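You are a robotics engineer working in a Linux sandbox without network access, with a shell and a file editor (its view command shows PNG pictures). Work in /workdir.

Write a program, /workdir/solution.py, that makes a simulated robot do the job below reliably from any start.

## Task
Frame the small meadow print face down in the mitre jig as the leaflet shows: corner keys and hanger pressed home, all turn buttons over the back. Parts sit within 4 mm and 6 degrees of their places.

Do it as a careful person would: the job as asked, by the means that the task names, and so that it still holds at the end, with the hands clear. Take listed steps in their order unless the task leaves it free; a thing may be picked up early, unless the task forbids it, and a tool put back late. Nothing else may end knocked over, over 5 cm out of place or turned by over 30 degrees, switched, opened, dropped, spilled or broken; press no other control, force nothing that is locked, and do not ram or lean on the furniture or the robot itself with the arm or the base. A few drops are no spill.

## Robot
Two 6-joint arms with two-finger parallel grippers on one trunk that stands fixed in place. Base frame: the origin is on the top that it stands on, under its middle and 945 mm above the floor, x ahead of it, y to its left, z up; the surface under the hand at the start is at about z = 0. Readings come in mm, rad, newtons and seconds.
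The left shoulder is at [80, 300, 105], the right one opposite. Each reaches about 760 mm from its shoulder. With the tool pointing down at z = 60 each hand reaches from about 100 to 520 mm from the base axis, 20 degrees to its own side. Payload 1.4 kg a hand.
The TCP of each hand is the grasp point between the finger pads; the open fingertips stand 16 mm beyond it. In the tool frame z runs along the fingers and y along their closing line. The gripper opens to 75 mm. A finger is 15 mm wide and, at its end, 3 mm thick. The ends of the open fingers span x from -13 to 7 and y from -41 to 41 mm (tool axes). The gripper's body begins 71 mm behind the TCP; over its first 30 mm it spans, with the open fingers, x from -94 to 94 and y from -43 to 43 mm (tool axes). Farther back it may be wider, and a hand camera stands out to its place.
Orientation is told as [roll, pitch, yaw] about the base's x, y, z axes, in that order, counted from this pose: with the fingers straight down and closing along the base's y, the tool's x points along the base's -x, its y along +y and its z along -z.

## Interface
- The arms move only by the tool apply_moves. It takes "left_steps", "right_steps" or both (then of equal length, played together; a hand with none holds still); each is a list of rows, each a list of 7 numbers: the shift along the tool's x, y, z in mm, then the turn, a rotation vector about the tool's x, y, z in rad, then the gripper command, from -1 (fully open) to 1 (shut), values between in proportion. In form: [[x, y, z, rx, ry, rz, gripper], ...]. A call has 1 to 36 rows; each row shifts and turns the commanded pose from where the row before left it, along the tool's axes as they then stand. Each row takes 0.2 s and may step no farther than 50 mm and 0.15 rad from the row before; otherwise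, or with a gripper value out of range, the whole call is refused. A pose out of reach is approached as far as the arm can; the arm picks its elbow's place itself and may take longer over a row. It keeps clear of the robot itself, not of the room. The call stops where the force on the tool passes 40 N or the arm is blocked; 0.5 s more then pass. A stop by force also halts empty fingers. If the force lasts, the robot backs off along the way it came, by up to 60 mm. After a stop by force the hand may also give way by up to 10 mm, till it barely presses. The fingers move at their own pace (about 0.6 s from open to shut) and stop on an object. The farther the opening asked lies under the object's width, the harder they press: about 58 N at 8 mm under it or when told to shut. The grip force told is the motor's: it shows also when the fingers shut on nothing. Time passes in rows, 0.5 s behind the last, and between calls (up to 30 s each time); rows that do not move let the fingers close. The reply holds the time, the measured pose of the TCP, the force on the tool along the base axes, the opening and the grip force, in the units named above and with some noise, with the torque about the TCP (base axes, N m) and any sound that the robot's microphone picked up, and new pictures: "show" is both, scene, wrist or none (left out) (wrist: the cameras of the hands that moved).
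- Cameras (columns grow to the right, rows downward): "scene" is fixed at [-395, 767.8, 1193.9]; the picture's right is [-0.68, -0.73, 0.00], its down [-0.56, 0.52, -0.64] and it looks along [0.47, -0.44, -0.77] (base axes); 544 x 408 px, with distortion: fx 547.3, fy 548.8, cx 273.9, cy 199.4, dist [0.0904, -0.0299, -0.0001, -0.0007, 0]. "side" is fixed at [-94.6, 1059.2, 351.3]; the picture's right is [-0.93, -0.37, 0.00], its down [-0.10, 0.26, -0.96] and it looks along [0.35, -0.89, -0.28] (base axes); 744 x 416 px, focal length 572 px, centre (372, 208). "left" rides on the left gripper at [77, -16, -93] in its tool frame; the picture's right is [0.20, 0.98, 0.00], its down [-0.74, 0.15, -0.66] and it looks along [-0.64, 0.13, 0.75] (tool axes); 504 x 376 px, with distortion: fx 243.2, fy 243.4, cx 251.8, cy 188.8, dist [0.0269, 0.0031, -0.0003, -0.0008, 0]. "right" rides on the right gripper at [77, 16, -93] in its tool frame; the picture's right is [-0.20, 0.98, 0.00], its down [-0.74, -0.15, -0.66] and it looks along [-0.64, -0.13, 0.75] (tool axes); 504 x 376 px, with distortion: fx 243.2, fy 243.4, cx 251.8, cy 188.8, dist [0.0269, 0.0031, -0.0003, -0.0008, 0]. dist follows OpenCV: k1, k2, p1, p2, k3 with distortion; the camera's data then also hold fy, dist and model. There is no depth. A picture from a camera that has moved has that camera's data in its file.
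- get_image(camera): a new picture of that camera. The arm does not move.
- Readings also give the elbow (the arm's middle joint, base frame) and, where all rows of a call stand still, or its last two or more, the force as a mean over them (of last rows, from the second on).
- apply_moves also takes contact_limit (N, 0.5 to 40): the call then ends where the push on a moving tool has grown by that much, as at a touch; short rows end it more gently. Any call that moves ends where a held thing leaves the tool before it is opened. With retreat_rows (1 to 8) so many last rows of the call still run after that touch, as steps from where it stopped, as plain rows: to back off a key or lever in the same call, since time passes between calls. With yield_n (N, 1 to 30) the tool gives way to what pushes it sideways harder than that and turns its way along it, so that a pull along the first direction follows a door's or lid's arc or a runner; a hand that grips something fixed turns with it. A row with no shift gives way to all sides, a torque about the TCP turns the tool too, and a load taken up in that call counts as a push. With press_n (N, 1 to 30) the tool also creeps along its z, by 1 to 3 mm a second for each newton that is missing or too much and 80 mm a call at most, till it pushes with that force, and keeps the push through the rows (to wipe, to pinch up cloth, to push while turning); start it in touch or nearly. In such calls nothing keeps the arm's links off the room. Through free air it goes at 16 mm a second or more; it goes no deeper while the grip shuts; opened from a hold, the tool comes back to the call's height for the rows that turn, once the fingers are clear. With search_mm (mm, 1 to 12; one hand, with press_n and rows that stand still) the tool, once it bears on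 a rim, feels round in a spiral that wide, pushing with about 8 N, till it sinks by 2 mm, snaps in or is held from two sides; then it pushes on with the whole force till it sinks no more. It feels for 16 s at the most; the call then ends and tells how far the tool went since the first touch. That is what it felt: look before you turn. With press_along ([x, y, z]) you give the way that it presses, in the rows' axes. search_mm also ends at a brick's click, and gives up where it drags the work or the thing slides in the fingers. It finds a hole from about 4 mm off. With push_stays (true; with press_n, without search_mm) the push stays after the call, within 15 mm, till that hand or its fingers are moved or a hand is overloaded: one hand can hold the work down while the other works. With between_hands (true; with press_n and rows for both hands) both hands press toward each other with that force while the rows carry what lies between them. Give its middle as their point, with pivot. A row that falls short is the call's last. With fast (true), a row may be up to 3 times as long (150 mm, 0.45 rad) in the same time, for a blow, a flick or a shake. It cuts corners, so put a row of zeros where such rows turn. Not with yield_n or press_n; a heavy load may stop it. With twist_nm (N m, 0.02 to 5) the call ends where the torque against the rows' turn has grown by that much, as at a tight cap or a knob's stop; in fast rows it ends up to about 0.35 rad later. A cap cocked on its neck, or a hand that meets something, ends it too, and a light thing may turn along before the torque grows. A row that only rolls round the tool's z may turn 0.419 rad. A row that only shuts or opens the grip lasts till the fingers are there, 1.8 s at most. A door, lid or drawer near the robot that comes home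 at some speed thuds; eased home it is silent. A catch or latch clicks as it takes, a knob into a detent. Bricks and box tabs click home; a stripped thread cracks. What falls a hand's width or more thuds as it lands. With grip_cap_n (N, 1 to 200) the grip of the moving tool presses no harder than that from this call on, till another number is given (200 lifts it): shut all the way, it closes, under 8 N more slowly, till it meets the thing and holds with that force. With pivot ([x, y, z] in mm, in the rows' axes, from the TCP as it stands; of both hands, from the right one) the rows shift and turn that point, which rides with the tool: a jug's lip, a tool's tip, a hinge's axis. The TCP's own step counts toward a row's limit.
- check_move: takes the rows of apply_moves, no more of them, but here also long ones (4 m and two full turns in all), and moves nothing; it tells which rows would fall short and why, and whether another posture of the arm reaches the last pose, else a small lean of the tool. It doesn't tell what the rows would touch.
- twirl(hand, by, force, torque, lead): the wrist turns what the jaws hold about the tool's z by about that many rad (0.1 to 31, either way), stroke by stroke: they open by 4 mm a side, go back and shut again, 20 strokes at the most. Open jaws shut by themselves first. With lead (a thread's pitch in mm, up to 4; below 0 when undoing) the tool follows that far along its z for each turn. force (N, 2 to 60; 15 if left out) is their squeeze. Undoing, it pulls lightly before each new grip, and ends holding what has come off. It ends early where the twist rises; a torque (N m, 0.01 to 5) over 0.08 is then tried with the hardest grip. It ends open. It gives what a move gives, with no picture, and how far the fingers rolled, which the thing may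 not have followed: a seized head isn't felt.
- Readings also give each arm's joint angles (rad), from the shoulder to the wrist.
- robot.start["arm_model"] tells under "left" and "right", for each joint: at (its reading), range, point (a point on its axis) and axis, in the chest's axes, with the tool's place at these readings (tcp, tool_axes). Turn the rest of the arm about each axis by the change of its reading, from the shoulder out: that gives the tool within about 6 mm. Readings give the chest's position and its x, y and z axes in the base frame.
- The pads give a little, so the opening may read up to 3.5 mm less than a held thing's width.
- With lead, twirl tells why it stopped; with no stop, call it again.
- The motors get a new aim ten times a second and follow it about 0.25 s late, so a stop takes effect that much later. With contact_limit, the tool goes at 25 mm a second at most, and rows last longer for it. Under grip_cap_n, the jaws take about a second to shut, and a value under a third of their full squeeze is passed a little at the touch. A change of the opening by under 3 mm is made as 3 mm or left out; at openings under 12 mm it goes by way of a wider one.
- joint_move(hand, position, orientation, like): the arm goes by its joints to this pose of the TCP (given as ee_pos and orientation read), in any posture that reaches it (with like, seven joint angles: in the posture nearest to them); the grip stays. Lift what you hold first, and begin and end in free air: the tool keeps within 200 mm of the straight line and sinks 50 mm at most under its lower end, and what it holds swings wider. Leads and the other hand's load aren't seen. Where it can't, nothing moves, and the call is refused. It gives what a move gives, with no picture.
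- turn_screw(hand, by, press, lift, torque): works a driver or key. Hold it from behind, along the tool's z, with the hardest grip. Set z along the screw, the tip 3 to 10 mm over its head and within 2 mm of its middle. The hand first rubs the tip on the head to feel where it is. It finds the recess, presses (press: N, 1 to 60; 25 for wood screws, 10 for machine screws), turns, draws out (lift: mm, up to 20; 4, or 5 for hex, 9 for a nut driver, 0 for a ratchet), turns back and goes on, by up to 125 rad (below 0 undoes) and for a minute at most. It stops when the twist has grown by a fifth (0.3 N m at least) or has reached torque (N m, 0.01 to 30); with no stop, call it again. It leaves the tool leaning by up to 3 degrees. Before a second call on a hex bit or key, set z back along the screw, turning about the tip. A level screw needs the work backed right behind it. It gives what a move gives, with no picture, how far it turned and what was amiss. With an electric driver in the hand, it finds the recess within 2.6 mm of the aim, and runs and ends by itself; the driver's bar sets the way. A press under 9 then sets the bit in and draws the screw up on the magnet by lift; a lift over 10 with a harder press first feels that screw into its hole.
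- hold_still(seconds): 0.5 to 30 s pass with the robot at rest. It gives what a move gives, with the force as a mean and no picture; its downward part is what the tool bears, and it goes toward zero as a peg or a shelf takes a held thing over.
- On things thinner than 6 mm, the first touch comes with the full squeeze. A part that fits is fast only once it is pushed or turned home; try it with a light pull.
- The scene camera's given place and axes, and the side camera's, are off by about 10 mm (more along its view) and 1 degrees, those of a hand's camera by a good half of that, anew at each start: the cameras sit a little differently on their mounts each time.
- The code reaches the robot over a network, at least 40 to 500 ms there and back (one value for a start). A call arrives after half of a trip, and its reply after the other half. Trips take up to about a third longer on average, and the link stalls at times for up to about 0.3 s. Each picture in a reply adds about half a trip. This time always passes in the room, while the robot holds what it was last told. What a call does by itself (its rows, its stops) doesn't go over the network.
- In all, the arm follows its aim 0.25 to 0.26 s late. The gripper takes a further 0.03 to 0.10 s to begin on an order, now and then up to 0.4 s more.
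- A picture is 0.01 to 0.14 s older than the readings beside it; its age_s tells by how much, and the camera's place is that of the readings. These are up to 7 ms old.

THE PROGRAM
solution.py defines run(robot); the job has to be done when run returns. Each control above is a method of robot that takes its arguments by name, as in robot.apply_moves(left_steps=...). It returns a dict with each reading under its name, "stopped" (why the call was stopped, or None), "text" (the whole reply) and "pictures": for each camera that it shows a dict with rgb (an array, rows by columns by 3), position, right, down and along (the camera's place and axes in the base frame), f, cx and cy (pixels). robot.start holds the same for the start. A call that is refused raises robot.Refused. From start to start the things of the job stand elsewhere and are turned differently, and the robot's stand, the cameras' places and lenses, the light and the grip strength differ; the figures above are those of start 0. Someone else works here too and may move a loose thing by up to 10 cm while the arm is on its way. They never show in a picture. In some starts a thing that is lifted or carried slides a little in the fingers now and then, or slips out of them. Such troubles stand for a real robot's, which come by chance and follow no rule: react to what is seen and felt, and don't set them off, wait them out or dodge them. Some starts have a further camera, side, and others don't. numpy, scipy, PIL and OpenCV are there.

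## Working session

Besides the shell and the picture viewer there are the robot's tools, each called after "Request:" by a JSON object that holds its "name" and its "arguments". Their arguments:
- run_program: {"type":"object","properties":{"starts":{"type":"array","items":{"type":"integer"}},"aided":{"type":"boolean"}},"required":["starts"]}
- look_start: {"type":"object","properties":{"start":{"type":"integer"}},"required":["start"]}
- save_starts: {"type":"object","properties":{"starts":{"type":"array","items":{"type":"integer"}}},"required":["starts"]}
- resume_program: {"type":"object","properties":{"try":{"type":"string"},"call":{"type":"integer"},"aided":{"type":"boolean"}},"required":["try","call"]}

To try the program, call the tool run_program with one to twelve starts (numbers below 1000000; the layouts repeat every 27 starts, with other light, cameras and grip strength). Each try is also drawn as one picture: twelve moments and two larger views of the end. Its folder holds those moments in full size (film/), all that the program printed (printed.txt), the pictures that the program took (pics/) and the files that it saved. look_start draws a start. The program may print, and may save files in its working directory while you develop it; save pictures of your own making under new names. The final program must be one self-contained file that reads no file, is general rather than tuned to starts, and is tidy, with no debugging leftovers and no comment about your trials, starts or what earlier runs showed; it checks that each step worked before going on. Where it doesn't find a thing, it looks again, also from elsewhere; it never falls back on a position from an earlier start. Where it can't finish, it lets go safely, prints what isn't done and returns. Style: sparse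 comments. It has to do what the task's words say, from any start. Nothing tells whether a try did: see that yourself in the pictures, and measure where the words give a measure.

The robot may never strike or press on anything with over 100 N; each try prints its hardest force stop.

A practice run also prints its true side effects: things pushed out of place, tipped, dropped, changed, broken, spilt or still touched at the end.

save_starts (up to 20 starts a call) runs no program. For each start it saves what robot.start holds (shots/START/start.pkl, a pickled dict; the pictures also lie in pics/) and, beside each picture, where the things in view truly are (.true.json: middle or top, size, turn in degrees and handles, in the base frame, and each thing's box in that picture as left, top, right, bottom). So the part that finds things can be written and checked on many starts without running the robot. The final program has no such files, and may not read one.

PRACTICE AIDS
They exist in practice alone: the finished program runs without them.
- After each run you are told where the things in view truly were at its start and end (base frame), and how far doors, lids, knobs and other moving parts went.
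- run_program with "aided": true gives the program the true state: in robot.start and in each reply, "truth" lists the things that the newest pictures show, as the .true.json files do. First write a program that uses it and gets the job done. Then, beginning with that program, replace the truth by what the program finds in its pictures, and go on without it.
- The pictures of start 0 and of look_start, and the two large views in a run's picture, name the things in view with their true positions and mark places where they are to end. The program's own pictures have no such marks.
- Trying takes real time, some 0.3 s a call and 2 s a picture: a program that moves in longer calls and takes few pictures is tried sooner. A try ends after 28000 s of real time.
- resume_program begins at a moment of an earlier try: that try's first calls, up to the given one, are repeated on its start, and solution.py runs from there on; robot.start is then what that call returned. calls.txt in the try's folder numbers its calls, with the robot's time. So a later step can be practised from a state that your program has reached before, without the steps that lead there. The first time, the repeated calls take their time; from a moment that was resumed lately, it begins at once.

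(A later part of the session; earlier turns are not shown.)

```bash
cd /workdir && cat src/h_handling.py
```

```text
# ---------------------------------------------------------------- picking and placing

class Lost(Failed):
    """A part is not where it was."""


class Handler(Station):
    """Keeps track of the loose parts and carries them."""

    def __init__(self, robot):
        super().__init__(robot)
        self.things, self.rack, self.racked, self.floor = [], None, {}, PLATE_TOP

    def put(self, thing, T):
        thing.T = T
        self.obstacles[thing] = thing.box()
        if thing not in self.things:
            self.things.append(thing)

    def forget(self, thing):
        self.things.remove(thing)
        del self.obstacles[thing]

    def named(self, *names):
        return [thing for thing in self.things if thing.kind.name in names]

    def scene(self, thing, T):
        """The thing's shape at T among whatever may hide it."""
        held = [arm.load for arm in self.arms]
        others = [(t.kind.shape, t.T) for t in self.things if t is not thing and t not in held and t.distance(T[:3, 3]) < 170]
        return thing.kind.shape.among(T, others + [(JIG, self.jig)] * bool(norm(T[:2, 3] - self.jig[:2, 3]) < 200))

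    def level_at(self, p):
        x, y, _ = abs(app(inv(self.jig), p))
        if any(thing.placed and thing.distance([*p[:2], JIG_LEVEL + LIP]) < -3 for thing in self.named(*LENGTHS)):
            return JIG_LEVEL + DEPTH
        return JIG_LEVEL + self.floor if x < 60 and y < 86 else JIG_LEVEL if x < 108 and y < 135 else 0.

    def ground(self, pic, uv):
        """Height of the ground under a small brass part at this pixel; None where the brass belongs to something else."""
        fixed = [app(self.jig @ slot, (x, 2, 0)) for name, slot in SIDES.values() for x in PIVOTS[name]]
        fixed += [thing.T[:3, 3] for thing in self.named('key') if thing.placed]
        if norm((pic.on_level(uv, JIG_LEVEL + DEPTH + 3) - fixed)[:, :2], axis=1).min() < 21:
            return None
        if self.floor == PLATE_TOP and norm((pic.on_level(uv, JIG_LEVEL + PLATE_TOP) - self.jig[:3, 3])[:2]) < 28:
            return None
        levels = JIG_LEVEL + DEPTH, JIG_LEVEL + self.floor, JIG_LEVEL
        level = next((z for z in levels if self.level_at(pic.on_level(uv, z + 7)) == z), 0.)
        ball = np.array([[*pic.on_level(uv, level + 7), 0]])
        return level if box_gaps(ball, [self.obstacles['leaflet'], self.obstacles['holder']]).min() > 0 else None

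    def spot(self, pics, names):
        """Adds the parts of these sorts that are new in the pictures; gives the brass patches that it saw."""
        long = names[0] in LENGTHS
        patches = [] if long else [p for p in brass_patches(pics[-1], self.ground) if -20 < p[0] < 600 and abs(p[1] - self.jig[1, 3]) < 620]
        for thing in spot_mouldings(pics, self.jig) if long else filter(None, (spot_small(pics[-1], p) for p in patches)):
            rivals = [other for other in self.named(*(LENGTHS if long else SMALL)) if other.distance(thing.T[:3, 3]) < 9]
            if -20 < thing.T[0, 3] < 600 and all(not other.placed and other.score < thing.score for other in rivals):
                for other in rivals:
                    self.forget(other)
                self.put(thing, thing.T)
        return patches

    def find_rack(self):
        self.racked = self.racked or {name: Thing(KINDS[name], None) for name in THICKNESS}
        for y, heading in (-350, 0), (-250, 15), (-450, -10), (-350, 25), (-350, -25), (-150, 0), (-550, 0):
            fit = spot_rack(self.right.view(np.array([420., self.jig[1, 3] + y, 40]), 340, heading, 15, 15), self.racked)
            if fit:
                return self.set_rack(lying(fit.T, 0))
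        raise Failed('the sheets were not found')

    def set_rack(self, T):
        self.rack = T
        self.obstacles.pop('unseen', None)
        self.obstacles['holder'] = box(T, -60, 60, -95, 95, 0, 26)
        for name, thing in self.racked.items():
            self.put(thing, T @ in_rack(name))

    def vantages(self, arm, cells):
        """Poses from which this arm's camera looks at the bench, each with how well it shows each cell."""
        pic, found = Picture(arm.picture.data, arm.mount, OPEN), []
        for _ in range(700):
            x, y, heading, tilt, roll, distance = self.random.uniform((80, -150, -115, -15, -35, 270), (480, 680, 115, 40, 35, 370))
            target = np.array([x, y * arm.side, 0])
            T = arm.viewpoint(target, distance, arm.heading_to(target) + heading, tilt, roll)
            q = arm.joints(T)
            if margin(q) > .05 and T[2, 3] > 150 and arm.clearance(q, OPEN, other=False) > 25:
                pic.T = T @ arm.mount
                rays = cells - pic.T[:3, 3]
                seen = pic.pixels(cells)[1] & ~covered(rays, moved(pose(-pic.T[:3, 3]), arm.balls(q)[-14:]))
                if self.racked:
                    M, half = box(self.rack, -90, 90, -82, 78, 0, 134)
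                    seen &= cast(np.c_[np.vstack([np.eye(3), -np.eye(3)]), -np.tile(half, 2)] @ M, pic.T[:3, 3], rays) > 1
                found.append((arm, T, seen * ramp(norm(rays, axis=1), 470, 380) * ramp(-rays[:, 2] / norm(rays, axis=1), .55, .75)))
        return found

    def close_look(self, p):
        for arm in sorted(self.arms, key=lambda arm: abs(p[1] - 300 * arm.side)):
            with suppress(Failed):
                return [arm.view(p, 210)]
        return []

    def search(self, wanted, near, spread=230.):
        """Looks over the bench, first around a place, till the wanted number of each sort is known."""
        cells = np.array([(x, y, 10.) for x in range(20, 620, 25) for y in range(-690, 760, 25)])
        cells = cells[(abs(app(inv(self.jig), cells)[:, :2] - [400, 0]) > [270, 220]).any(1)]
        weight = np.exp(-.5 * (norm((cells - near)[:, :2], axis=1) / spread) ** 2) + .01
        pics, vantages, patches, followed = [], [], [], []
        while any(len(self.named(name)) < n for name, n in wanted.items()):
            if len(pics) == 28:
                raise Failed('not found: ' + ', '.join(name for name, n in wanted.items() if len(self.named(name)) < n))
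            patches = [p for p in patches if all(thing.distance(p) > 14 for thing in self.named(*SMALL))
                       and all(norm(p - q) > 30 for q in followed)]
            if patches and len(followed) < len(pics) / 2:
                followed.append(min(patches, key=lambda p: norm(p - near)))
                say('patch', followed[-1])
                pics += self.close_look(followed[-1])
            else:
                vantages = vantages or [v for arm in self.arms for v in self.vantages(arm, cells)]
                arm, T, seen = vantages.pop(int(np.argmax([v[2] @ weight for v in vantages])))
                arm.gap = OPEN
                arm.travel(T)
                pics.append(self.look(arm))
                weight *= 1 - .85 * seen
            patches += self.spot(pics[-6:], list(wanted))

    def look(self, arm):
        """A picture; if the jig is in it, it corrects the arm's idea of where it is."""
        pic = arm.look()
        if self.calibrated and norm(pic.T[:3, 3] - self.jig[:3, 3]) < 330:
            for holder in self.arms:
                if holder.load:
                    holder.load.T = holder.T @ holder.hold
            others = [(t.kind.shape, t.T) for t in self.things if t.distance(self.jig[:3, 3]) < 170]
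            fit = Fit([pic], JIG.among(self.jig, others), self.jig, [.7, .7, .5, .1, .1, .12], (5, 3, 2, 2))
            say('anchor', fit.share, fit.count, tw(inv(self.jig) @ fit.T))
            if fit.share > .6 and fit.count > 50:
                arm.fix = self.jig @ inv(fit.T) @ arm.fix
                pic.T = arm.T @ arm.mount
        return pic

    def refit(self, thing, pics, slack=(5, 5, 1.2, .5, .5, 5)):
        starts = [thing.T @ shift(x) for x in (0, -4, 4, -9, 9)]
        fit = best_fit(pics, self.scene(thing, thing.T), starts, slack, (10, 7, 5, 3, 2))
        say('refit', fit.share, fit.count, tw(inv(thing.T) @ fit.T))
        return fit.T if fit.share > .55 and fit.count > 14 else None

    def grips(self, thing, T, among=None):
        """Cost of each grip, an arm and the number of a grasp, by which the thing can be taken or left at T."""
        costs, skip = {}, (thing, *self.beneath(T))
        for arm, i in itertools.product(self.arms, range(len(thing.kind.grasps))) if among is None else among:
            cost, G = thing.kind.grasps[i]
            q = arm.joints(T @ G)
            spare = margin(q) if margin(q) < .02 else min(margin(q), margin(arm.joints(shift(z=22) @ T @ G)))
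            if spare > .02:
                room = arm.clearance(q, thing.kind.width + 14, skip, False)
                if room > 1:
                    costs[arm, i] = cost + .15 / min(spare, .3) + 18 / min(room, 9) - 1.5
        return costs

    def beneath(self, T):
        """The obstacles on which a thing at T may rest."""
        return 'low', 'bench', *('plate', 'jig', *(t for t in self.named(*THICKNESS) if t.placed)) * bool(T[2, 3] > JIG_LEVEL / 2)

    def rests(self, thing, on_plate):
        """Free places to change the grip at: on the jig's centre plate, or on the bench beside the jig."""
        if not on_plate:
            side = np.sign(thing.T[1, 3] - self.jig[1, 3])
            places = [flat(x, side * y, -JIG_LEVEL, yaw) for x in (-60, 10) for y in (200, 270, 340) for yaw in range(0, 360, 20)]
        elif thing.kind.name in LENGTHS:
            places = [flat(0, y, PLATE_TOP, yaw) for y in (0, 12, 24, 38, -24) for yaw in range(0, 360, 15)]
        else:
            places = [flat(x, y, self.floor, yaw) for x, y in ((0, 55), (0, -55), (-30, -45), (-30, 45)) for yaw in range(0, 360, 30)]
        skip = thing, *self.beneath(self.jig @ places[0])
        boxes = [b for name, b in self.obstacles.items() if name not in skip]
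        return [self.jig @ T for T in places if box_gaps(moved(self.jig @ T, thing.kind.balls), boxes).min() > (4 if on_plate else 15)]

    def plan(self, thing, goal, failed):
        """Cost, grip and end of the first carry on the best way to the goal, and whether it is the last."""
        starts = {grip: cost + 6 * failed[grip] for grip, cost in self.grips(thing, thing.T).items()}
        exact = list(itertools.product(self.arms, range(thing.kind.exact)))
        starts = {grip: cost for grip, cost in starts.items() if grip in exact or cost < min(starts.values()) + 2}
        onward, rests = {}, []

        def offer(T, grips, extra, last):
            for grip, cost in grips.items():
                if grip not in onward or cost + extra < onward[grip][0]:
                    onward[grip] = cost + extra, T, last

        def best(grips):
            ways = [(cost + onward[grip][0], grip, *onward[grip][1:]) for grip, cost in grips.items() if grip in onward]
            return min(ways, key=lambda way: way[0], default=(np.inf, None, None, False))

        for angle in thing.kind.turns:
            offer(goal @ turn(z=angle), self.grips(thing, goal @ turn(z=angle), exact), 0, True)
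        for on_plate, any_grip, enough in (True, False, 12), (False, False, 25), (True, True, 999), (False, True, 999):
            if not starts or best(starts)[0] < enough:
                break
            among = list(dict.fromkeys([*starts, *(exact if any_grip else onward)]))
            rests += [(T, self.grips(thing, T, among)) for T in self.rests(thing, on_plate)]
            for T, grips in rests * 2:
                offer(T, grips, 7 + best(grips)[0], False)
        return best(starts)

    def pick(self, arm, thing, i):
        """Looks again from close by and grips; False if the thing lies elsewhere now."""
        kind, G = thing.kind, thing.kind.grasps[i][1]
        hover = arm.above(thing.T @ G, 60)
        arm.gap = OPEN if arm.room(hover, OPEN) > 8 else kind.width + 15
        arm.travel(hover)
        for height in (16,) if kind.name in LENGTHS else (20, 16):
            T = self.refit(thing, [self.look(arm)])
            if T is None:
                raise Lost(f'the {kind.name} is gone')
            distance, angle = apart(T, thing.T)
            level = self.level_at(T[:3, 3])
            self.put(thing, lying(T, (T[2, 3] + level) / 2) if abs(T[2, 3] - level) < 4 and T[2, 2] > np.cos(rad(2)) else T)
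            if distance > 9 or angle > 12:
                return False
            goal = thing.T @ G
            arm.gap = kind.width + 15
            arm.move(shift(z=height) @ goal)
        arm.settle(shift(z=16) @ goal, 1.5, 3, 1.5, tries=4)
        arm.move(goal)
        arm.settle(goal, 1, 1, 1.5, tries=4)
        if apart(arm.T, goal)[0] < 3.5:
            hold = inv(arm.T) @ thing.T
            arm.fingers(0)
            say('grip', arm.opening, tw(inv(goal) @ arm.T))
            if (-4.5 < arm.opening - kind.width < 2) if i < kind.exact else (5 < arm.opening < 26):
                arm.load, arm.hold = thing, squared(hold, G)
                arm.lift(65)
                return True
            arm.fingers(kind.width + 15)
        arm.lift(60)
        raise Lost(f'the {kind.name} was missed')

    def check_hold(self, arm):
        """Measures how the load sits in the fingers; gives the picture."""
        thing = arm.load
        if arm.opening < thing.kind.width / 4:
            raise Slipped(f'the {thing.kind.name} slipped out')
        pic = self.look(arm)
        T, hand = arm.T @ arm.hold, inv(arm.hold)
        pads = T @ flat(*app(hand, (0, 0, TIP - 4)), yaw_of(hand @ turn(z=90)) + 90)
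        spins = (0, 12, -12, 24, -24, 36, -36) if thing.kind.name == 'hanger' else (0,)
        spin = 5 if len(spins) > 1 else .2
        shape = Shape().join(thing.kind.shape, inv(pads) @ T)
        starts = [T @ turn(z=a) @ inv(T) @ pads @ shift(x) for x in (0, -3, 3) for a in spins]
        firm = thing.kind.name == 'key'
        fit = best_fit([pic], shape, starts, [2, .2, .35 if firm else .8, .2, .2 if firm else .6, spin], good=.9)
        if fit.share < .75:
            tilts = (0,) if firm else (0, -10, 10, -20, 20)
            starts = [pads @ shift(x) @ turn(y=a) for a in tilts for x in (0, -6, 6, -12, 12)]
            slid = best_fit([pic], shape, starts, [5, .2, 4, .2, 8 if len(tilts) > 1 else 1, spin], (16, 11, 7, 5, 3, 2))
            fit = slid if slid.share > fit.share + .08 else fit
        say('hold', fit.share, fit.count, tw(inv(pads) @ fit.T))
        if fit.share > .5:
            arm.hold = inv(arm.T) @ fit.T @ inv(pads) @ T
        return pic

    def let_go(self, arm, T):
        thing = arm.load
        arm.fingers(thing.kind.width + 11)
        arm.load = None
        self.put(thing, T)

    def bear(self, arm, T, across=None, **tolerances):
        """Takes the load straight to this pose, closely if a tolerance is given; gives its offset from it."""
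        arm.move(T @ inv(arm.hold), 8)
        if across:
            arm.settle(T @ inv(arm.hold), across, point=arm.hold[:3, 3], **tolerances)
        return self.offset(arm, T)

    def offset(self, arm, T):
        error = inv(T) @ arm.T @ arm.hold
        say('offset', tw(error), arm.force)
        return error[:3, 3]

    def stand_back(self, arm, thing):
        """Rises from a thing that was let go, and looks from two sides how it lies."""
        arm.lift(25)
        arm.gap = OPEN
        arm.lift(35)
        pics, middle = [self.look(arm)], thing.T[:3, 3]
        heading = yaw_of(arm.T @ pose(R=DOWN))
        heading += 75 * np.sign(wrap(arm.heading_to(middle) - heading))
        pics.append(arm.view(middle, 150 + thing.kind.extent[1] / 2, heading, 10))
        T = self.refit(thing, pics, (3, 3, 3, 3, 3, 3))
        if T is None:
            raise Lost(f'the {thing.kind.name} is not where it was put')
        self.put(thing, T)

    def set_down(self, arm, goal):
        thing = arm.load
        self.bear(arm, shift(z=7) @ goal, 1.5, height=3, angle=1.5, tries=3)
        self.bear(arm, shift(z=-1.5) @ goal)
        self.let_go(arm, lying(arm.T @ arm.hold, goal[2, 3]))
        arm.lift(40)

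    def carry(self, arm, goal):
        arm.travel(arm.above(goal @ inv(arm.hold), 45))
        self.check_hold(arm)

    def put_aside(self, arm):
        """Sets the load down at the nearest free place that the arm reaches with it as it is held."""
        thing = arm.load
        for T in sorted(self.rests(thing, True) + self.rests(thing, False), key=lambda T: sum(apart(T, arm.T @ arm.hold))):
            tool = T @ inv(arm.hold)
            if min(margin(arm.joints(shift(z=z) @ tool)) for z in (0, 30)) > .08 and arm.room(tool, thing.kind.width + 12, self.beneath(T)) > 3:
                self.carry(arm, T)
                return self.set_down(arm, T)
        raise Failed(f'there is no place for the {thing.kind.name}')

    def recover(self, arm, thing, trouble):
        """Frees the hand after a mishap; gives the place where the thing is likeliest to be."""
        try:
            if isinstance(trouble, (Lost, Slipped)):
                raise trouble
            if not arm.load:
                arm.fingers(max(arm.gap, thing.kind.width + 11))
            arm.other.park()
            if arm.clearance(arm.q, other=False) < 5:
                with suppress(Short):
                    arm.lift(35)
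            if arm.load:
                self.put_aside(arm)
        except (Lost, Slipped):
            self.forget(thing)
            if arm.load:
                thing.T, arm.load = arm.T, None
        return thing.T[:3, 3]

    def next_carry(self, goals, failed):
        """The first goal to which a way is known, the part for it, and the way."""
        for k, (name, goal) in enumerate(goals):
            loose = [thing for thing in self.named(name) if not thing.placed]
            loose = [thing for thing in loose if thing.distance(goal[:3, 3]) < 10] or loose
            way, thing = min(((self.plan(thing, goal, failed), thing) for thing in loose), key=lambda pair: pair[0][0])
            if way[0] < np.inf:
                say('plan', name, thing.T[:3, 3], way[0], way[1][0].name, way[1][1], way[2][:3, 3], yaw_of(way[2]), way[3])
                return k, thing, way[1:]

    def fit_all(self, goals, fit_in, near):
        """Brings a part of the named sort to each goal, where fit_in sets it in and tells whether that worked."""
        wanted, failed, spread = Counter(name for name, _ in goals), Counter(), 230.
        for _ in range(8 + 4 * len(goals)):
            self.search(wanted, near, spread)
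            found = self.next_carry(goals, failed)
            if not found:
                say('TROUBLE no way', [(t.kind.name, t.T[:3, 3]) for t in self.named(*wanted) if not t.placed])
                failed['no way'] += 1
                if failed['no way'] > 2:
                    break
                for thing in [thing for thing in self.named(*wanted) if not thing.placed]:
                    self.forget(thing)
                continue
            k, thing, ((arm, i), T, last) = found
            try:
                if self.pick(arm, thing, i):
                    self.carry(arm, T)
                    if not last:
                        self.set_down(arm, T)
                        if i >= thing.kind.exact:
                            self.forget(thing)
                            near, spread = T[:3, 3], 60.
                    elif fit_in(arm, T):
                        thing.placed, failed = True, Counter()
                        del goals[k]
                        if not goals:
                            return
                    else:
                        say('TROUBLE not home')
                        failed[arm, i] += 1
            except Failed as trouble:
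                say('TROUBLE', trouble)
                failed[arm, i] += 1
                near, spread = self.recover(arm, thing, trouble), 90.
        raise Failed(f'a {goals[0][0]} could not be fitted')


def squared(hold, G):
    """How a thing sits once the pads have centred and aligned it: only the shifts and the turn in their plane remain."""
    v = untwist(hold @ G)
    return twist(v * [1, 0, 1, 0, 1, 0]) @ inv(G)
```

```bash
cd /workdir && cat src/i_frame.py src/j_sheets.py src/k_finish.py
```

```text
# ---------------------------------------------------------------- the frame

ENTERED = 1.8


class Joiner(Handler):
    """Lays the mouldings and keys their corners."""

    def lay_moulding(self, arm, goal):
        thing = arm.load
        for offset, across in ((0, -6, 28), 1.5), ((0, -6, 15), None), ((0, -.6, 14), 1.), ((0, 0, 9), .6):
            self.bear(arm, goal @ pose(offset), across, height=2, angle=.6, tries=5)
        tool = goal @ inv(arm.hold)
        for radius, height in (3, 8), (6, 2), (10, 4), (10, 7):
            arm.wiggle(shift(z=-5) @ tool, radius, 3, shift(z=height) @ tool)
            if self.offset(arm, goal)[2] < .8:
                break
        self.let_go(arm, goal)
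        self.stand_back(arm, thing)
        ends = [(x, 0, 0) for x in thing.kind.extent[:2]]
        return (abs(app(inv(goal) @ thing.T, ends) - ends) < [2, 1.6, 2.3]).all()

    def enter(self, arm, goal, height):
        """Lowers the load into a close fit that begins this high over the goal; gives the height at which it stays."""
        tool = goal @ inv(arm.hold)
        arm.dip(shift(z=height - 1) @ tool, arm.hold[:3, 3], 4.5, 2.5)
        arm.move(shift(z=-3) @ tool, 4)
        if self.offset(arm, goal)[2] > ENTERED:
            arm.wiggle(shift(z=-4) @ tool, 6, 5, shift(z=height) @ tool)
        return self.offset(arm, goal)[2]

    def insert(self, arm, goal, height, hover, locate):
        """Sets the load into the fit that locate finds, trying beside it after a miss; gives its place."""
        self.snapped = False
        for along, across in [(0, 0), (1.3, 0), (-1.3, 0), (0, 0), (0, 1.3), (0, -1.3)] + circle(2.6, n=6):
            self.bear(arm, shift(z=height + hover) @ goal, 1.5, height=2, angle=1, tries=4)
            pic = self.check_hold(arm)
            goal, ray = locate(arm, pic, goal), (arm.T @ arm.hold)[:3, 3] - pic.T[:3, 3]
            aim = pose(app(turn(z=np.degrees(np.arctan2(ray[1], ray[0]))), (along, across, 0))) @ goal
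            stay = self.enter(arm, aim, height)
            if self.snapped or stay < ENTERED:
                return aim
            if stay > height:  # an early touch: the load hangs farther along the camera's ray than it seemed
                arm.hold = inv(arm.T) @ pose(ray / ray[2] * (height - 1 - stay) * .8) @ arm.T @ arm.hold
            arm.lift(hover + 3)
        raise Failed(f'the {arm.load.kind.name} does not go in')

    def press_home(self, arm, top):
        """Pushes on a point with the shut fingertips till something snaps, unless the part stands too high to be in."""
        tool = pose(top + [0, 0, 4], arm.T[:3, :3]) @ shift(z=-TIP)
        arm.move(shift(z=14) @ tool)
        arm.fingers(0)
        arm.move(tool)
        say('tips', tw(inv(tool) @ arm.T), arm.force)
        if arm.T[2, 3] - tool[2, 3] < 6:
            arm.settle(tool, 1, 2, 2, tries=5)
            arm.push(30)
        arm.move(shift(z=14) @ tool)

    def find_slot(self, arm, pic, goal):
        corner = goal @ shift(z=-16)
        slot = Fit([pic], KEY_SLOT.among(corner, [(KEY, arm.T @ arm.hold)]), corner, [1, 1, .2, 0, 0, .7], (4, 3, 2, 2))
        say('slot', slot.share, slot.count, tw(inv(corner) @ slot.T))
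        return lying(slot.T, goal[2, 3]) if slot.share > .5 else goal

    def press_key(self, arm, goal):
        thing = arm.load
        home = shift(z=-8) @ self.insert(arm, self.find_slot(arm, arm.picture, goal), 6, 8, self.find_slot)
        self.let_go(arm, home)
        for _ in range(2):
            if not self.snapped:
                self.press_home(arm, app(home, (0, 0, 17)))
        if self.snapped:
            arm.lift(20)
            return True
        self.stand_back(arm, thing)
        say('key', tw(inv(home) @ thing.T))
        return apart(home, thing.T)[0] < 1.8

    def lay_mouldings(self):
        self.find_rack()
        self.fit_all([(name, self.jig @ slot) for name, slot in SIDES.values()], self.lay_moulding, self.jig[:3, 3] + [0, 330, 0])

    def set_keys(self):
        near = self.jig[:3, 3] + [-40, -300, 0]
        self.search({'key': 4, 'hanger': 1}, near)
        self.fit_all([('key', self.jig @ corner @ shift(z=16)) for corner in CORNERS], self.press_key, near)


# ---------------------------------------------------------------- the sheets

class Stacker(Joiner):
    """The right hand draws each sheet from the rack and passes it to the left, which lays it in like a lid."""

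    def draw(self, name):
        """Takes a sheet out of the rack; gives the grasp."""
        arm, thing = self.right, self.racked[name]
        for attempt in range(6):
            costs = {i: cost for (by, i), cost in self.grips(thing, thing.T).items()
                     if by is arm and margin(arm.joints(shift(z=50) @ thing.T @ thing.kind.grasps[i][1])) > .02}
            if not costs:
                raise Failed(f'the {name} is out of reach')
            G = thing.kind.grasps[min(costs, key=costs.get)][1]
            say('draw', name, min(costs, key=costs.get), list(costs))
            arm.gap = OPEN
            arm.travel(shift(z=50) @ thing.T @ G)
            starts = [thing.T @ shift(z=z) for z in (0, -4, 4)]
            fit = best_fit([self.look(arm)], self.scene(thing, thing.T), starts, [.5, .7, 2, .5, 1, .2], (8, 6, 4, 3, 2), .75)
            say('racked', fit.share, fit.count, tw(inv(thing.T) @ fit.T))
            if fit.share > .55:
                self.put(thing, fit.T)
            elif attempt % 2 == 0:
                self.find_rack()
                continue
            goal = thing.T @ G
            arm.gap = 26
            arm.move(shift(z=20) @ goal)
            arm.settle(shift(z=20) @ goal, 1.5, 3, 1.5, tries=4)
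            arm.move(goal, 8)
            arm.settle(goal, 1, 1, 1.5, tries=4)
            if apart(arm.T, goal)[0] < 4:
                hold = inv(arm.T) @ thing.T
                arm.fingers(0)
                say('grip', arm.opening, tw(inv(goal) @ arm.T))
                if self.pinches(arm, thing):
                    arm.load, arm.hold = thing, squared(hold, G)
                    del self.racked[name], self.obstacles[thing]
                    arm.move(shift(z=35) @ goal, 8)
                    arm.move(self.clear_of_rack(thing) @ inv(arm.hold), 15)
                    return
                arm.fingers(26)
            arm.move(shift(z=50) @ goal)
            self.find_rack()
        raise Failed(f'the {name} could not be taken')

    def clear_of_rack(self, thing):
        """The nearest pose in a drawn sheet's own plane at which it is clear of the others."""
        arm, rack = self.right, [box(self.rack, -89, 89, -95, 95, 0, 133)]
        middle = self.rack @ pose(app(inv(self.rack), thing.T[:3, 3]))
        for back, up, pitch in sorted(itertools.product(range(0, 241, 40), (50, 100, 155, 185), (0, 12, 24, 36)), key=sum):
            T = middle @ shift(-back, 0, up) @ turn(y=-pitch) @ inv(middle) @ thing.T
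            if box_gaps(moved(T, thing.kind.balls), rack).min() > 12 and \
                    min(map(margin, arm.line(T @ inv(arm.hold)))) > .02 and arm.room(T @ inv(arm.hold)) > 12:
                return T
        return shift(z=15) @ arm.T @ arm.hold

    def pinches(self, arm, thing):
        return .4 < arm.opening < thing.kind.width + 1.5

    def meetings(self, G):
        """Poses of the right hand's sheet at which the left can take it by the grasp G, the best first."""
        giver, taker, options = self.right, self.left, []
        for _ in range(600):
            x, y, z, yaw, pitch, roll = self.random.uniform((280, -150, 200, -80, 0, 25), (380, 100, 280, -20, 40, 60))
            S = flat(x, y, z, yaw) @ turn(roll, pitch) @ pose(R=in_rack('back')[:3, :3])
            qs = [arm.joints(T @ shift(z=back)) for arm, T in ((giver, S @ inv(giver.hold)), (taker, S @ G)) for back in (0, -50)]
            if min(map(margin, qs)) > .15:
                room = min(*(arm.clearance(q, 30, other=False) for arm, q in zip((giver, giver, taker, taker), qs)),
                           ball_gap(giver.balls(qs[0], loaded=False), taker.balls(qs[2], 30)))
                options.append((min(room, 45) + 30 * min(min(map(margin, qs)), .35) - abs(y - self.jig[1, 3]) / 100, S))
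        say('handover', sorted(round(o[0], 1) for o in options)[-3:])
        return [S for _, S in sorted(options, key=lambda option: -option[0])]

    def hand_over(self, G):
        giver, taker = self.right, self.left
        thing = giver.load
        for S in self.meetings(G)[:4]:
            try:
                giver.travel(S @ inv(giver.hold))
                goal = giver.T @ giver.hold @ G
                taker.gap = 30
                taker.travel(goal @ shift(z=-50))
                taker.move(goal, 10)
                taker.settle(goal, 1, 1, 1, tries=5)
                hold = inv(taker.T) @ giver.T @ giver.hold
                taker.fingers(0)
                say('taken', taker.opening, giver.opening, tw(inv(goal) @ taker.T), taker.force, giver.force)
                if self.pinches(taker, thing):
                    break
                G = G @ shift(z=8)
            except Slipped:
                raise
            except Failed as trouble:
                say('TROUBLE', trouble)
            taker.fingers(30)
            if taker.clearance(taker.q) < 15:
                taker.move(taker.T @ shift(z=-50))
            taker.park()
        else:
            raise Failed(f'the {thing.kind.name} was not handed over')
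        giver.fingers(30)
        giver.load, taker.load, taker.hold = None, thing, squared(hold, G)
        giver.move(giver.T @ shift(z=-45))

    def hinged(self, level, angle, gap=0., height=0.):
        """Pose of a sheet that leans with its right edge on this level, so far from the rebate's wall."""
        return self.jig @ shift(0, gap - 90.5, level + height) @ turn(x=angle) @ shift(y=SHEET[1])

    def measure_sheet(self, pic):
        """Learns from the right hand's picture how the sheet sits in the left hand; tells whether it was seen."""
        arm = self.left
        if not self.pinches(arm, arm.load):
            raise Slipped(f'the {arm.load.kind.name} slipped out')
        T = arm.T @ arm.hold
        starts = [T @ shift(x, y) for y in (0, -4, 4) for x in (0, -4, 4)]
        fit = best_fit([pic], self.scene(arm.load, T), starts, [3, 3, 1.5, .7, .7, 1], (8, 6, 4, 3, 2), .92)
        if fit.share < .65:
            pads = T @ shift(*app(inv(arm.hold), (0, 0, TIP - 6))[:2])
            starts = [pads @ turn(z=a) @ shift(x, y) @ inv(pads) @ T for a in (0, -4, 4, -8, 8) for y in (0, -9, 9) for x in (0, -8, 8)]
            slid = best_fit([pic], self.scene(arm.load, T), starts, [6, 6, 2, 1, 1, 4], (16, 11, 7, 5, 3, 2), .8)
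            fit = slid if slid.share > fit.share + .1 else fit
        say('sheet', fit.share, fit.count, tw(inv(T) @ fit.T))
        if fit.share > .5:
            arm.hold = inv(arm.T) @ fit.T
        return fit.share > .5

    def lower_edge(self, level):
        """Sets the sheet's right edge down inside the rebate."""
        arm, corners = self.left, [(x, -SHEET[1], 0) for x in (-SHEET[0], SHEET[0])]
        arm.travel(self.hinged(DEPTH, 22, 8, 24) @ inv(arm.hold))
        self.measure_sheet(self.right.view(app(self.jig, (0, -50, 40)), 205, 95, 10))
        for _ in range(5):
            arm.move(self.hinged(DEPTH, 20, 6, 7) @ inv(arm.hold), 8)
            self.measure_sheet(self.look(self.right))
            for z, gap, height in (DEPTH + 3, 6, 2), (DEPTH - 3, 5.5, 1.2), ((DEPTH - 3 + level) / 2, 3.5, 2), (level, 3, 2):
                arm.settle(self.hinged(z, 20, gap) @ inv(arm.hold), .7, height, .7, app(arm.hold, np.mean(corners, 0)), 4)
                say('settled', app(inv(self.jig) @ arm.T @ arm.hold, corners).ravel())
            seen = self.measure_sheet(self.look(self.right))
            x, y, z = app(inv(self.jig) @ arm.T @ arm.hold, corners).T
            say('edge', x, y, z, arm.force)
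            if seen and abs(x.mean()) < 1.5 and z.max() < max(level + 2, DEPTH - 4) and (level > LIP or y.max() < -85.3):
                return y.mean() + 90.5
        raise Failed(f'the {arm.load.kind.name} does not enter the frame')

    def slide_off(self, level, distance):
        """Opens, slides the sheet this far to the wall, lowers it on the steepening lower finger and draws that away."""
        arm, gap = self.left, 30.
        G, rest = inv(arm.hold), shift(0, SHEET[1], arm.load.kind.width / 2 - gap / 2)
        bite = SHEET[1] - app(G, (0, 0, TIP))[1] + 2
        arm.fingers(gap)
        arm.load = None
        first, poses = (inv(self.jig) @ self.hinged(level, 20) @ rest)[2, 3], []
        for t in np.linspace(0, 1, 16)[1:]:
            z = first + ramp(t, .2, 1) * (DEPTH + 5 + bite * np.sin(rad(50)) - first)
            y = np.sqrt((2 * SHEET[1]) ** 2 - (z - level) ** 2) - 93.5 + (distance + 3) * ramp(t, .2, 0)
            poses.append(self.jig @ shift(0, y, z) @ turn(x=20 + 30 * ramp(t, .2, 1)) @ inv(rest) @ G)
        arm.follow([arm.joints(T) for T in poses])
        say('ramp', bite, tw(inv(poses[-1]) @ arm.T), app(inv(self.jig) @ arm.T, [(0, 15, 16), (0, -15, 16)]).ravel())
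        arm.move(shift(y=bite * .65 + 15) @ poses[-1], 4)
        arm.move(shift(0, 55, 50) @ poses[-1])

    def post(self, pic, others=()):
        """Fit of the post on the back, taken to lie flush in the frame."""
        starts = [self.jig @ shift(POST_AT + x, y, DEPTH) for x in (0, 5, -5) for y in (0, 5, -5)]
        fit = best_fit([pic], POST.among(starts[0], others), starts, [5, 5, 0, 0, 0, 0], (8, 5, 3, 2))
        say('post', fit.share, fit.count, tw(inv(starts[0]) @ fit.T))
        return fit.T if fit.share > .6 else None

    def lies_flat(self, name, pic):
        """A sheet that is in leaves the rebate's edges bare; the back, as brown as they, is judged by its post."""
        if name == 'back':
            T = self.post(pic)
            return T is not None and abs(app(inv(self.jig) @ T, (-POST_AT, 0, 0))[:2]).max() < 2.6
        edges = [(x, 90.5, 21) for x in range(-56, 57, 8)] + [(x, y, DEPTH) for x in (-66.2, 66.2) for y in range(-80, 81, 10)]
        bare = pic.read('solid', app(self.jig, edges))
        say('bare', (bare < .15).sum(), (bare >= .15).sum(), np.sort(bare)[:6])
        return (bare < .15).sum() < 5 and (bare >= .15).sum() > 20

    def rub(self, name, level, radius):
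        """Drags a sheet round with the shut fingertips, so that it drops off the rim."""
        at = app(self.jig, (0, 76, level) if name == 'mount' else (-15, 0, level + THICKNESS[name]))
        tools = [(arm, grasp(*at, arm.heading_to(at), pitch)) for pitch in (0, 15, 30) for arm in self.arms]
        arm, tool = next((arm, T) for arm, T in tools if min(margin(arm.joints(shift(z=z) @ T)) for z in (0, 50)) > .08)
        arm.gap = 0
        arm.travel(shift(z=50) @ tool)
        arm.move(shift(z=-4) @ tool, 8)
        arm.wiggle(shift(z=-6) @ tool, radius)
        say('rubbed', tw(inv(tool) @ arm.T), arm.force)
        arm.move(shift(z=50) @ tool)

    def seat(self, name, level):
        pic = self.look(self.right)
        for radius, heading in (10, 80), (14, 60), (20, 95):
            if self.lies_flat(name, pic):
                return
            self.rub(name, level, radius)
            pic = self.right.view(app(self.jig, (0, 0, DEPTH)), 220, heading, 10, 25)
        if not self.lies_flat(name, pic):
            raise Failed(f'the {name} does not lie flat in the frame')

    def lay_sheet(self, name, level):
        self.draw(name)
        self.hand_over(edge_grasp(name, 24, SHEET[1], -82))
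        checkpoint(self, 'handed ' + name)
        self.lay_in(name, level)

    def lay_in(self, name, level):
        thing = self.left.load
        self.slide_off(level, self.lower_edge(level))
        self.put(thing, self.jig @ shift(z=level))
        thing.placed = True
        self.seat(name, level)
        self.floor = level + THICKNESS[name]

    def lay_sheets(self):
        level = LIP
        for name, thickness in THICKNESS.items():
            if name in self.racked:
                self.lay_sheet(name, level)
            elif self.left.load and self.left.load.kind.name == name: self.lay_in(name, level)  # DEV
            level += thickness


# ---------------------------------------------------------------- buttons and hanger

class Framer(Stacker):
    """Closes the back and mounts the hanger."""

    def find_button(self, pic, pivot, expected):
        """A button's pivot and its angle from the moulding, or None if the picture does not show it."""
        starts = [pivot @ turn(z=a) for a in sorted(range(0, 111, 15), key=lambda a: abs(a - expected))]
        fit = best_fit([pic], BUTTON, starts, [1, 1, .3, 0, 0, 12], (5, 3, 2, 2))
        say('button', fit.share, fit.count, tw(inv(pivot) @ fit.T))
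        if fit.share > .6 and fit.count > 15:
            angle = yaw_of(inv(pivot) @ fit.T)
            return fit.T @ turn(z=-angle), angle

    def sweep(self, pivot, angle):
        """The arm and the grip on a button's tab that turn it farthest towards square, with the angle reached."""
        options, angles = [], np.linspace(angle, 90, 13)
        for arm, heading, pitch in itertools.product(self.arms, (0, 180), (0, 12, -12, 25)):
            G = grasp(14, 0, 4, heading, pitch)
            spare = np.minimum.accumulate([min(margin(arm.joints(shift(z=z) @ pivot @ turn(z=a) @ G)) for z in (0, 35)) for a in angles])
            n = (spare > .05).sum()
            if n > 3:
                options.append((n - abs(pitch) / 20 + min(spare[n - 1], .3), arm, G, angles[n - 1]))
        if not options:
            raise Failed('a turn button is out of reach')
        return max(options, key=lambda option: option[0])[1:]

    def turn_button(self, pivot):
        angle, seen = 0., False
        for _ in range(6):
            arm, G, end = self.sweep(pivot, angle)
            arm.gap = OPEN
            arm.travel(shift(z=32) @ pivot @ turn(z=angle) @ G)
            found = self.find_button(self.look(arm), pivot, angle) or self.find_button(arm.view(pivot[:3, 3], 150), pivot, angle)
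            if not found:
                continue
            (at, now), expected = found, angle
            angle = now
            if abs(angle - 90) < 4:
                return
            if abs(angle - expected) > 8 or apart(arm.T, shift(z=32) @ pivot @ turn(z=angle) @ G)[0] > 12:
                continue
            tool = at @ turn(z=angle) @ G
            arm.gap = 16
            arm.move(shift(z=13) @ tool)
            arm.settle(shift(z=13) @ tool, 1.5, 3, 1.5, tries=3)
            arm.move(tool, 5)
            arm.settle(tool, 1, 1, 1.5, tries=4)
            arm.fingers(0)
            say('tab', arm.name, arm.opening, angle, end, tw(inv(tool) @ arm.T), arm.force)
            if 1 < arm.opening < 5:
                arm.follow([arm.joints(at @ turn(z=a) @ G) for a in np.linspace(angle, end, int(abs(end - angle) / 5) + 2)], False)
                arm.settle(at @ turn(z=end) @ G, 2, 2, 1.2, tries=3)
                say('turned', arm.opening, tw(inv(at @ turn(z=end) @ G) @ arm.T), arm.force)
                angle = end
            arm.fingers(16)
            arm.move(shift(z=32) @ at @ turn(z=angle) @ G)
        raise Failed('a turn button could not be turned')

    def turn_buttons(self):
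        for name, slot in SIDES.values():
            for x in PIVOTS[name]:
                self.turn_button(self.jig @ slot @ shift(x, 2, DEPTH))

    def find_post(self, arm, pic, goal):
        T = self.post(pic, [(HANGER, arm.T @ arm.hold)])
        return goal if T is None else pose(T[:3, 3], goal[:3, :3])

    def press_hanger(self, arm, goal):
        thing = arm.load
        goal = self.insert(arm, self.find_post(arm, arm.picture, goal), 5.5, 24, self.find_post)
        arm.push(18)
        self.let_go(arm, goal)
        tool = arm.T
        self.stand_back(arm, thing)
        say('hanger', self.snapped, tw(inv(goal) @ thing.T))
        askew = abs(yaw_of(inv(self.jig) @ thing.T))
        if not self.snapped and askew < 3 and apart(goal, thing.T)[0] < 6:
            arm.travel(shift(z=45) @ tool)
            self.press_home(arm, app(goal, (0, 0, 9)))
            self.stand_back(arm, thing)
            say('hanger', self.snapped, tw(inv(goal) @ thing.T))
        return self.snapped

    def mount_hanger(self):
        self.fit_all([('hanger', self.jig @ shift(POST_AT, 0, DEPTH))], self.press_hanger, self.jig[:3, 3] + [-40, -300, 0])
        if any(thing.placed and abs(yaw_of(inv(self.jig) @ thing.T)) > 6 for thing in self.named('hanger')):
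            raise Failed('the hanger sits askew')

    def withdraw(self, arm):
        """Sets down whatever the hand still holds and takes the hand away."""
        if arm.load:
            drop = next(d for d in range(0, 700, 3) if arm.room(shift(z=-d) @ arm.T, skip=('low', 'unseen')) < 0)
            arm.move(shift(z=-drop) @ arm.T)
            arm.fingers(arm.load.kind.width + 20)
            arm.load = None
        if arm.clearance(arm.q, other=False) < 5:
            arm.move(arm.T @ shift(z=-45))
        arm.park()


def run(robot):
    job = Framer(robot)
    steps = {'finding the jig': job.calibrate, 'mouldings': job.lay_mouldings, 'corner keys': job.set_keys,
             'sheets': job.lay_sheets, 'turn buttons': job.turn_buttons, 'hanger': job.mount_hanger}
    try:
        for name in list(steps):
            steps[name]()
            del steps[name]
        print('The print is framed.')
    except (Failed, robot.Refused) as trouble:
        print(f'Stopped, because {trouble}. Not done: {", ".join(steps)}.')
    for arm in job.arms:
        try:
            job.withdraw(arm)
        except (Failed, robot.Refused) as trouble:
            print(f'The {arm.name} hand could not be taken away: {trouble}.')
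```

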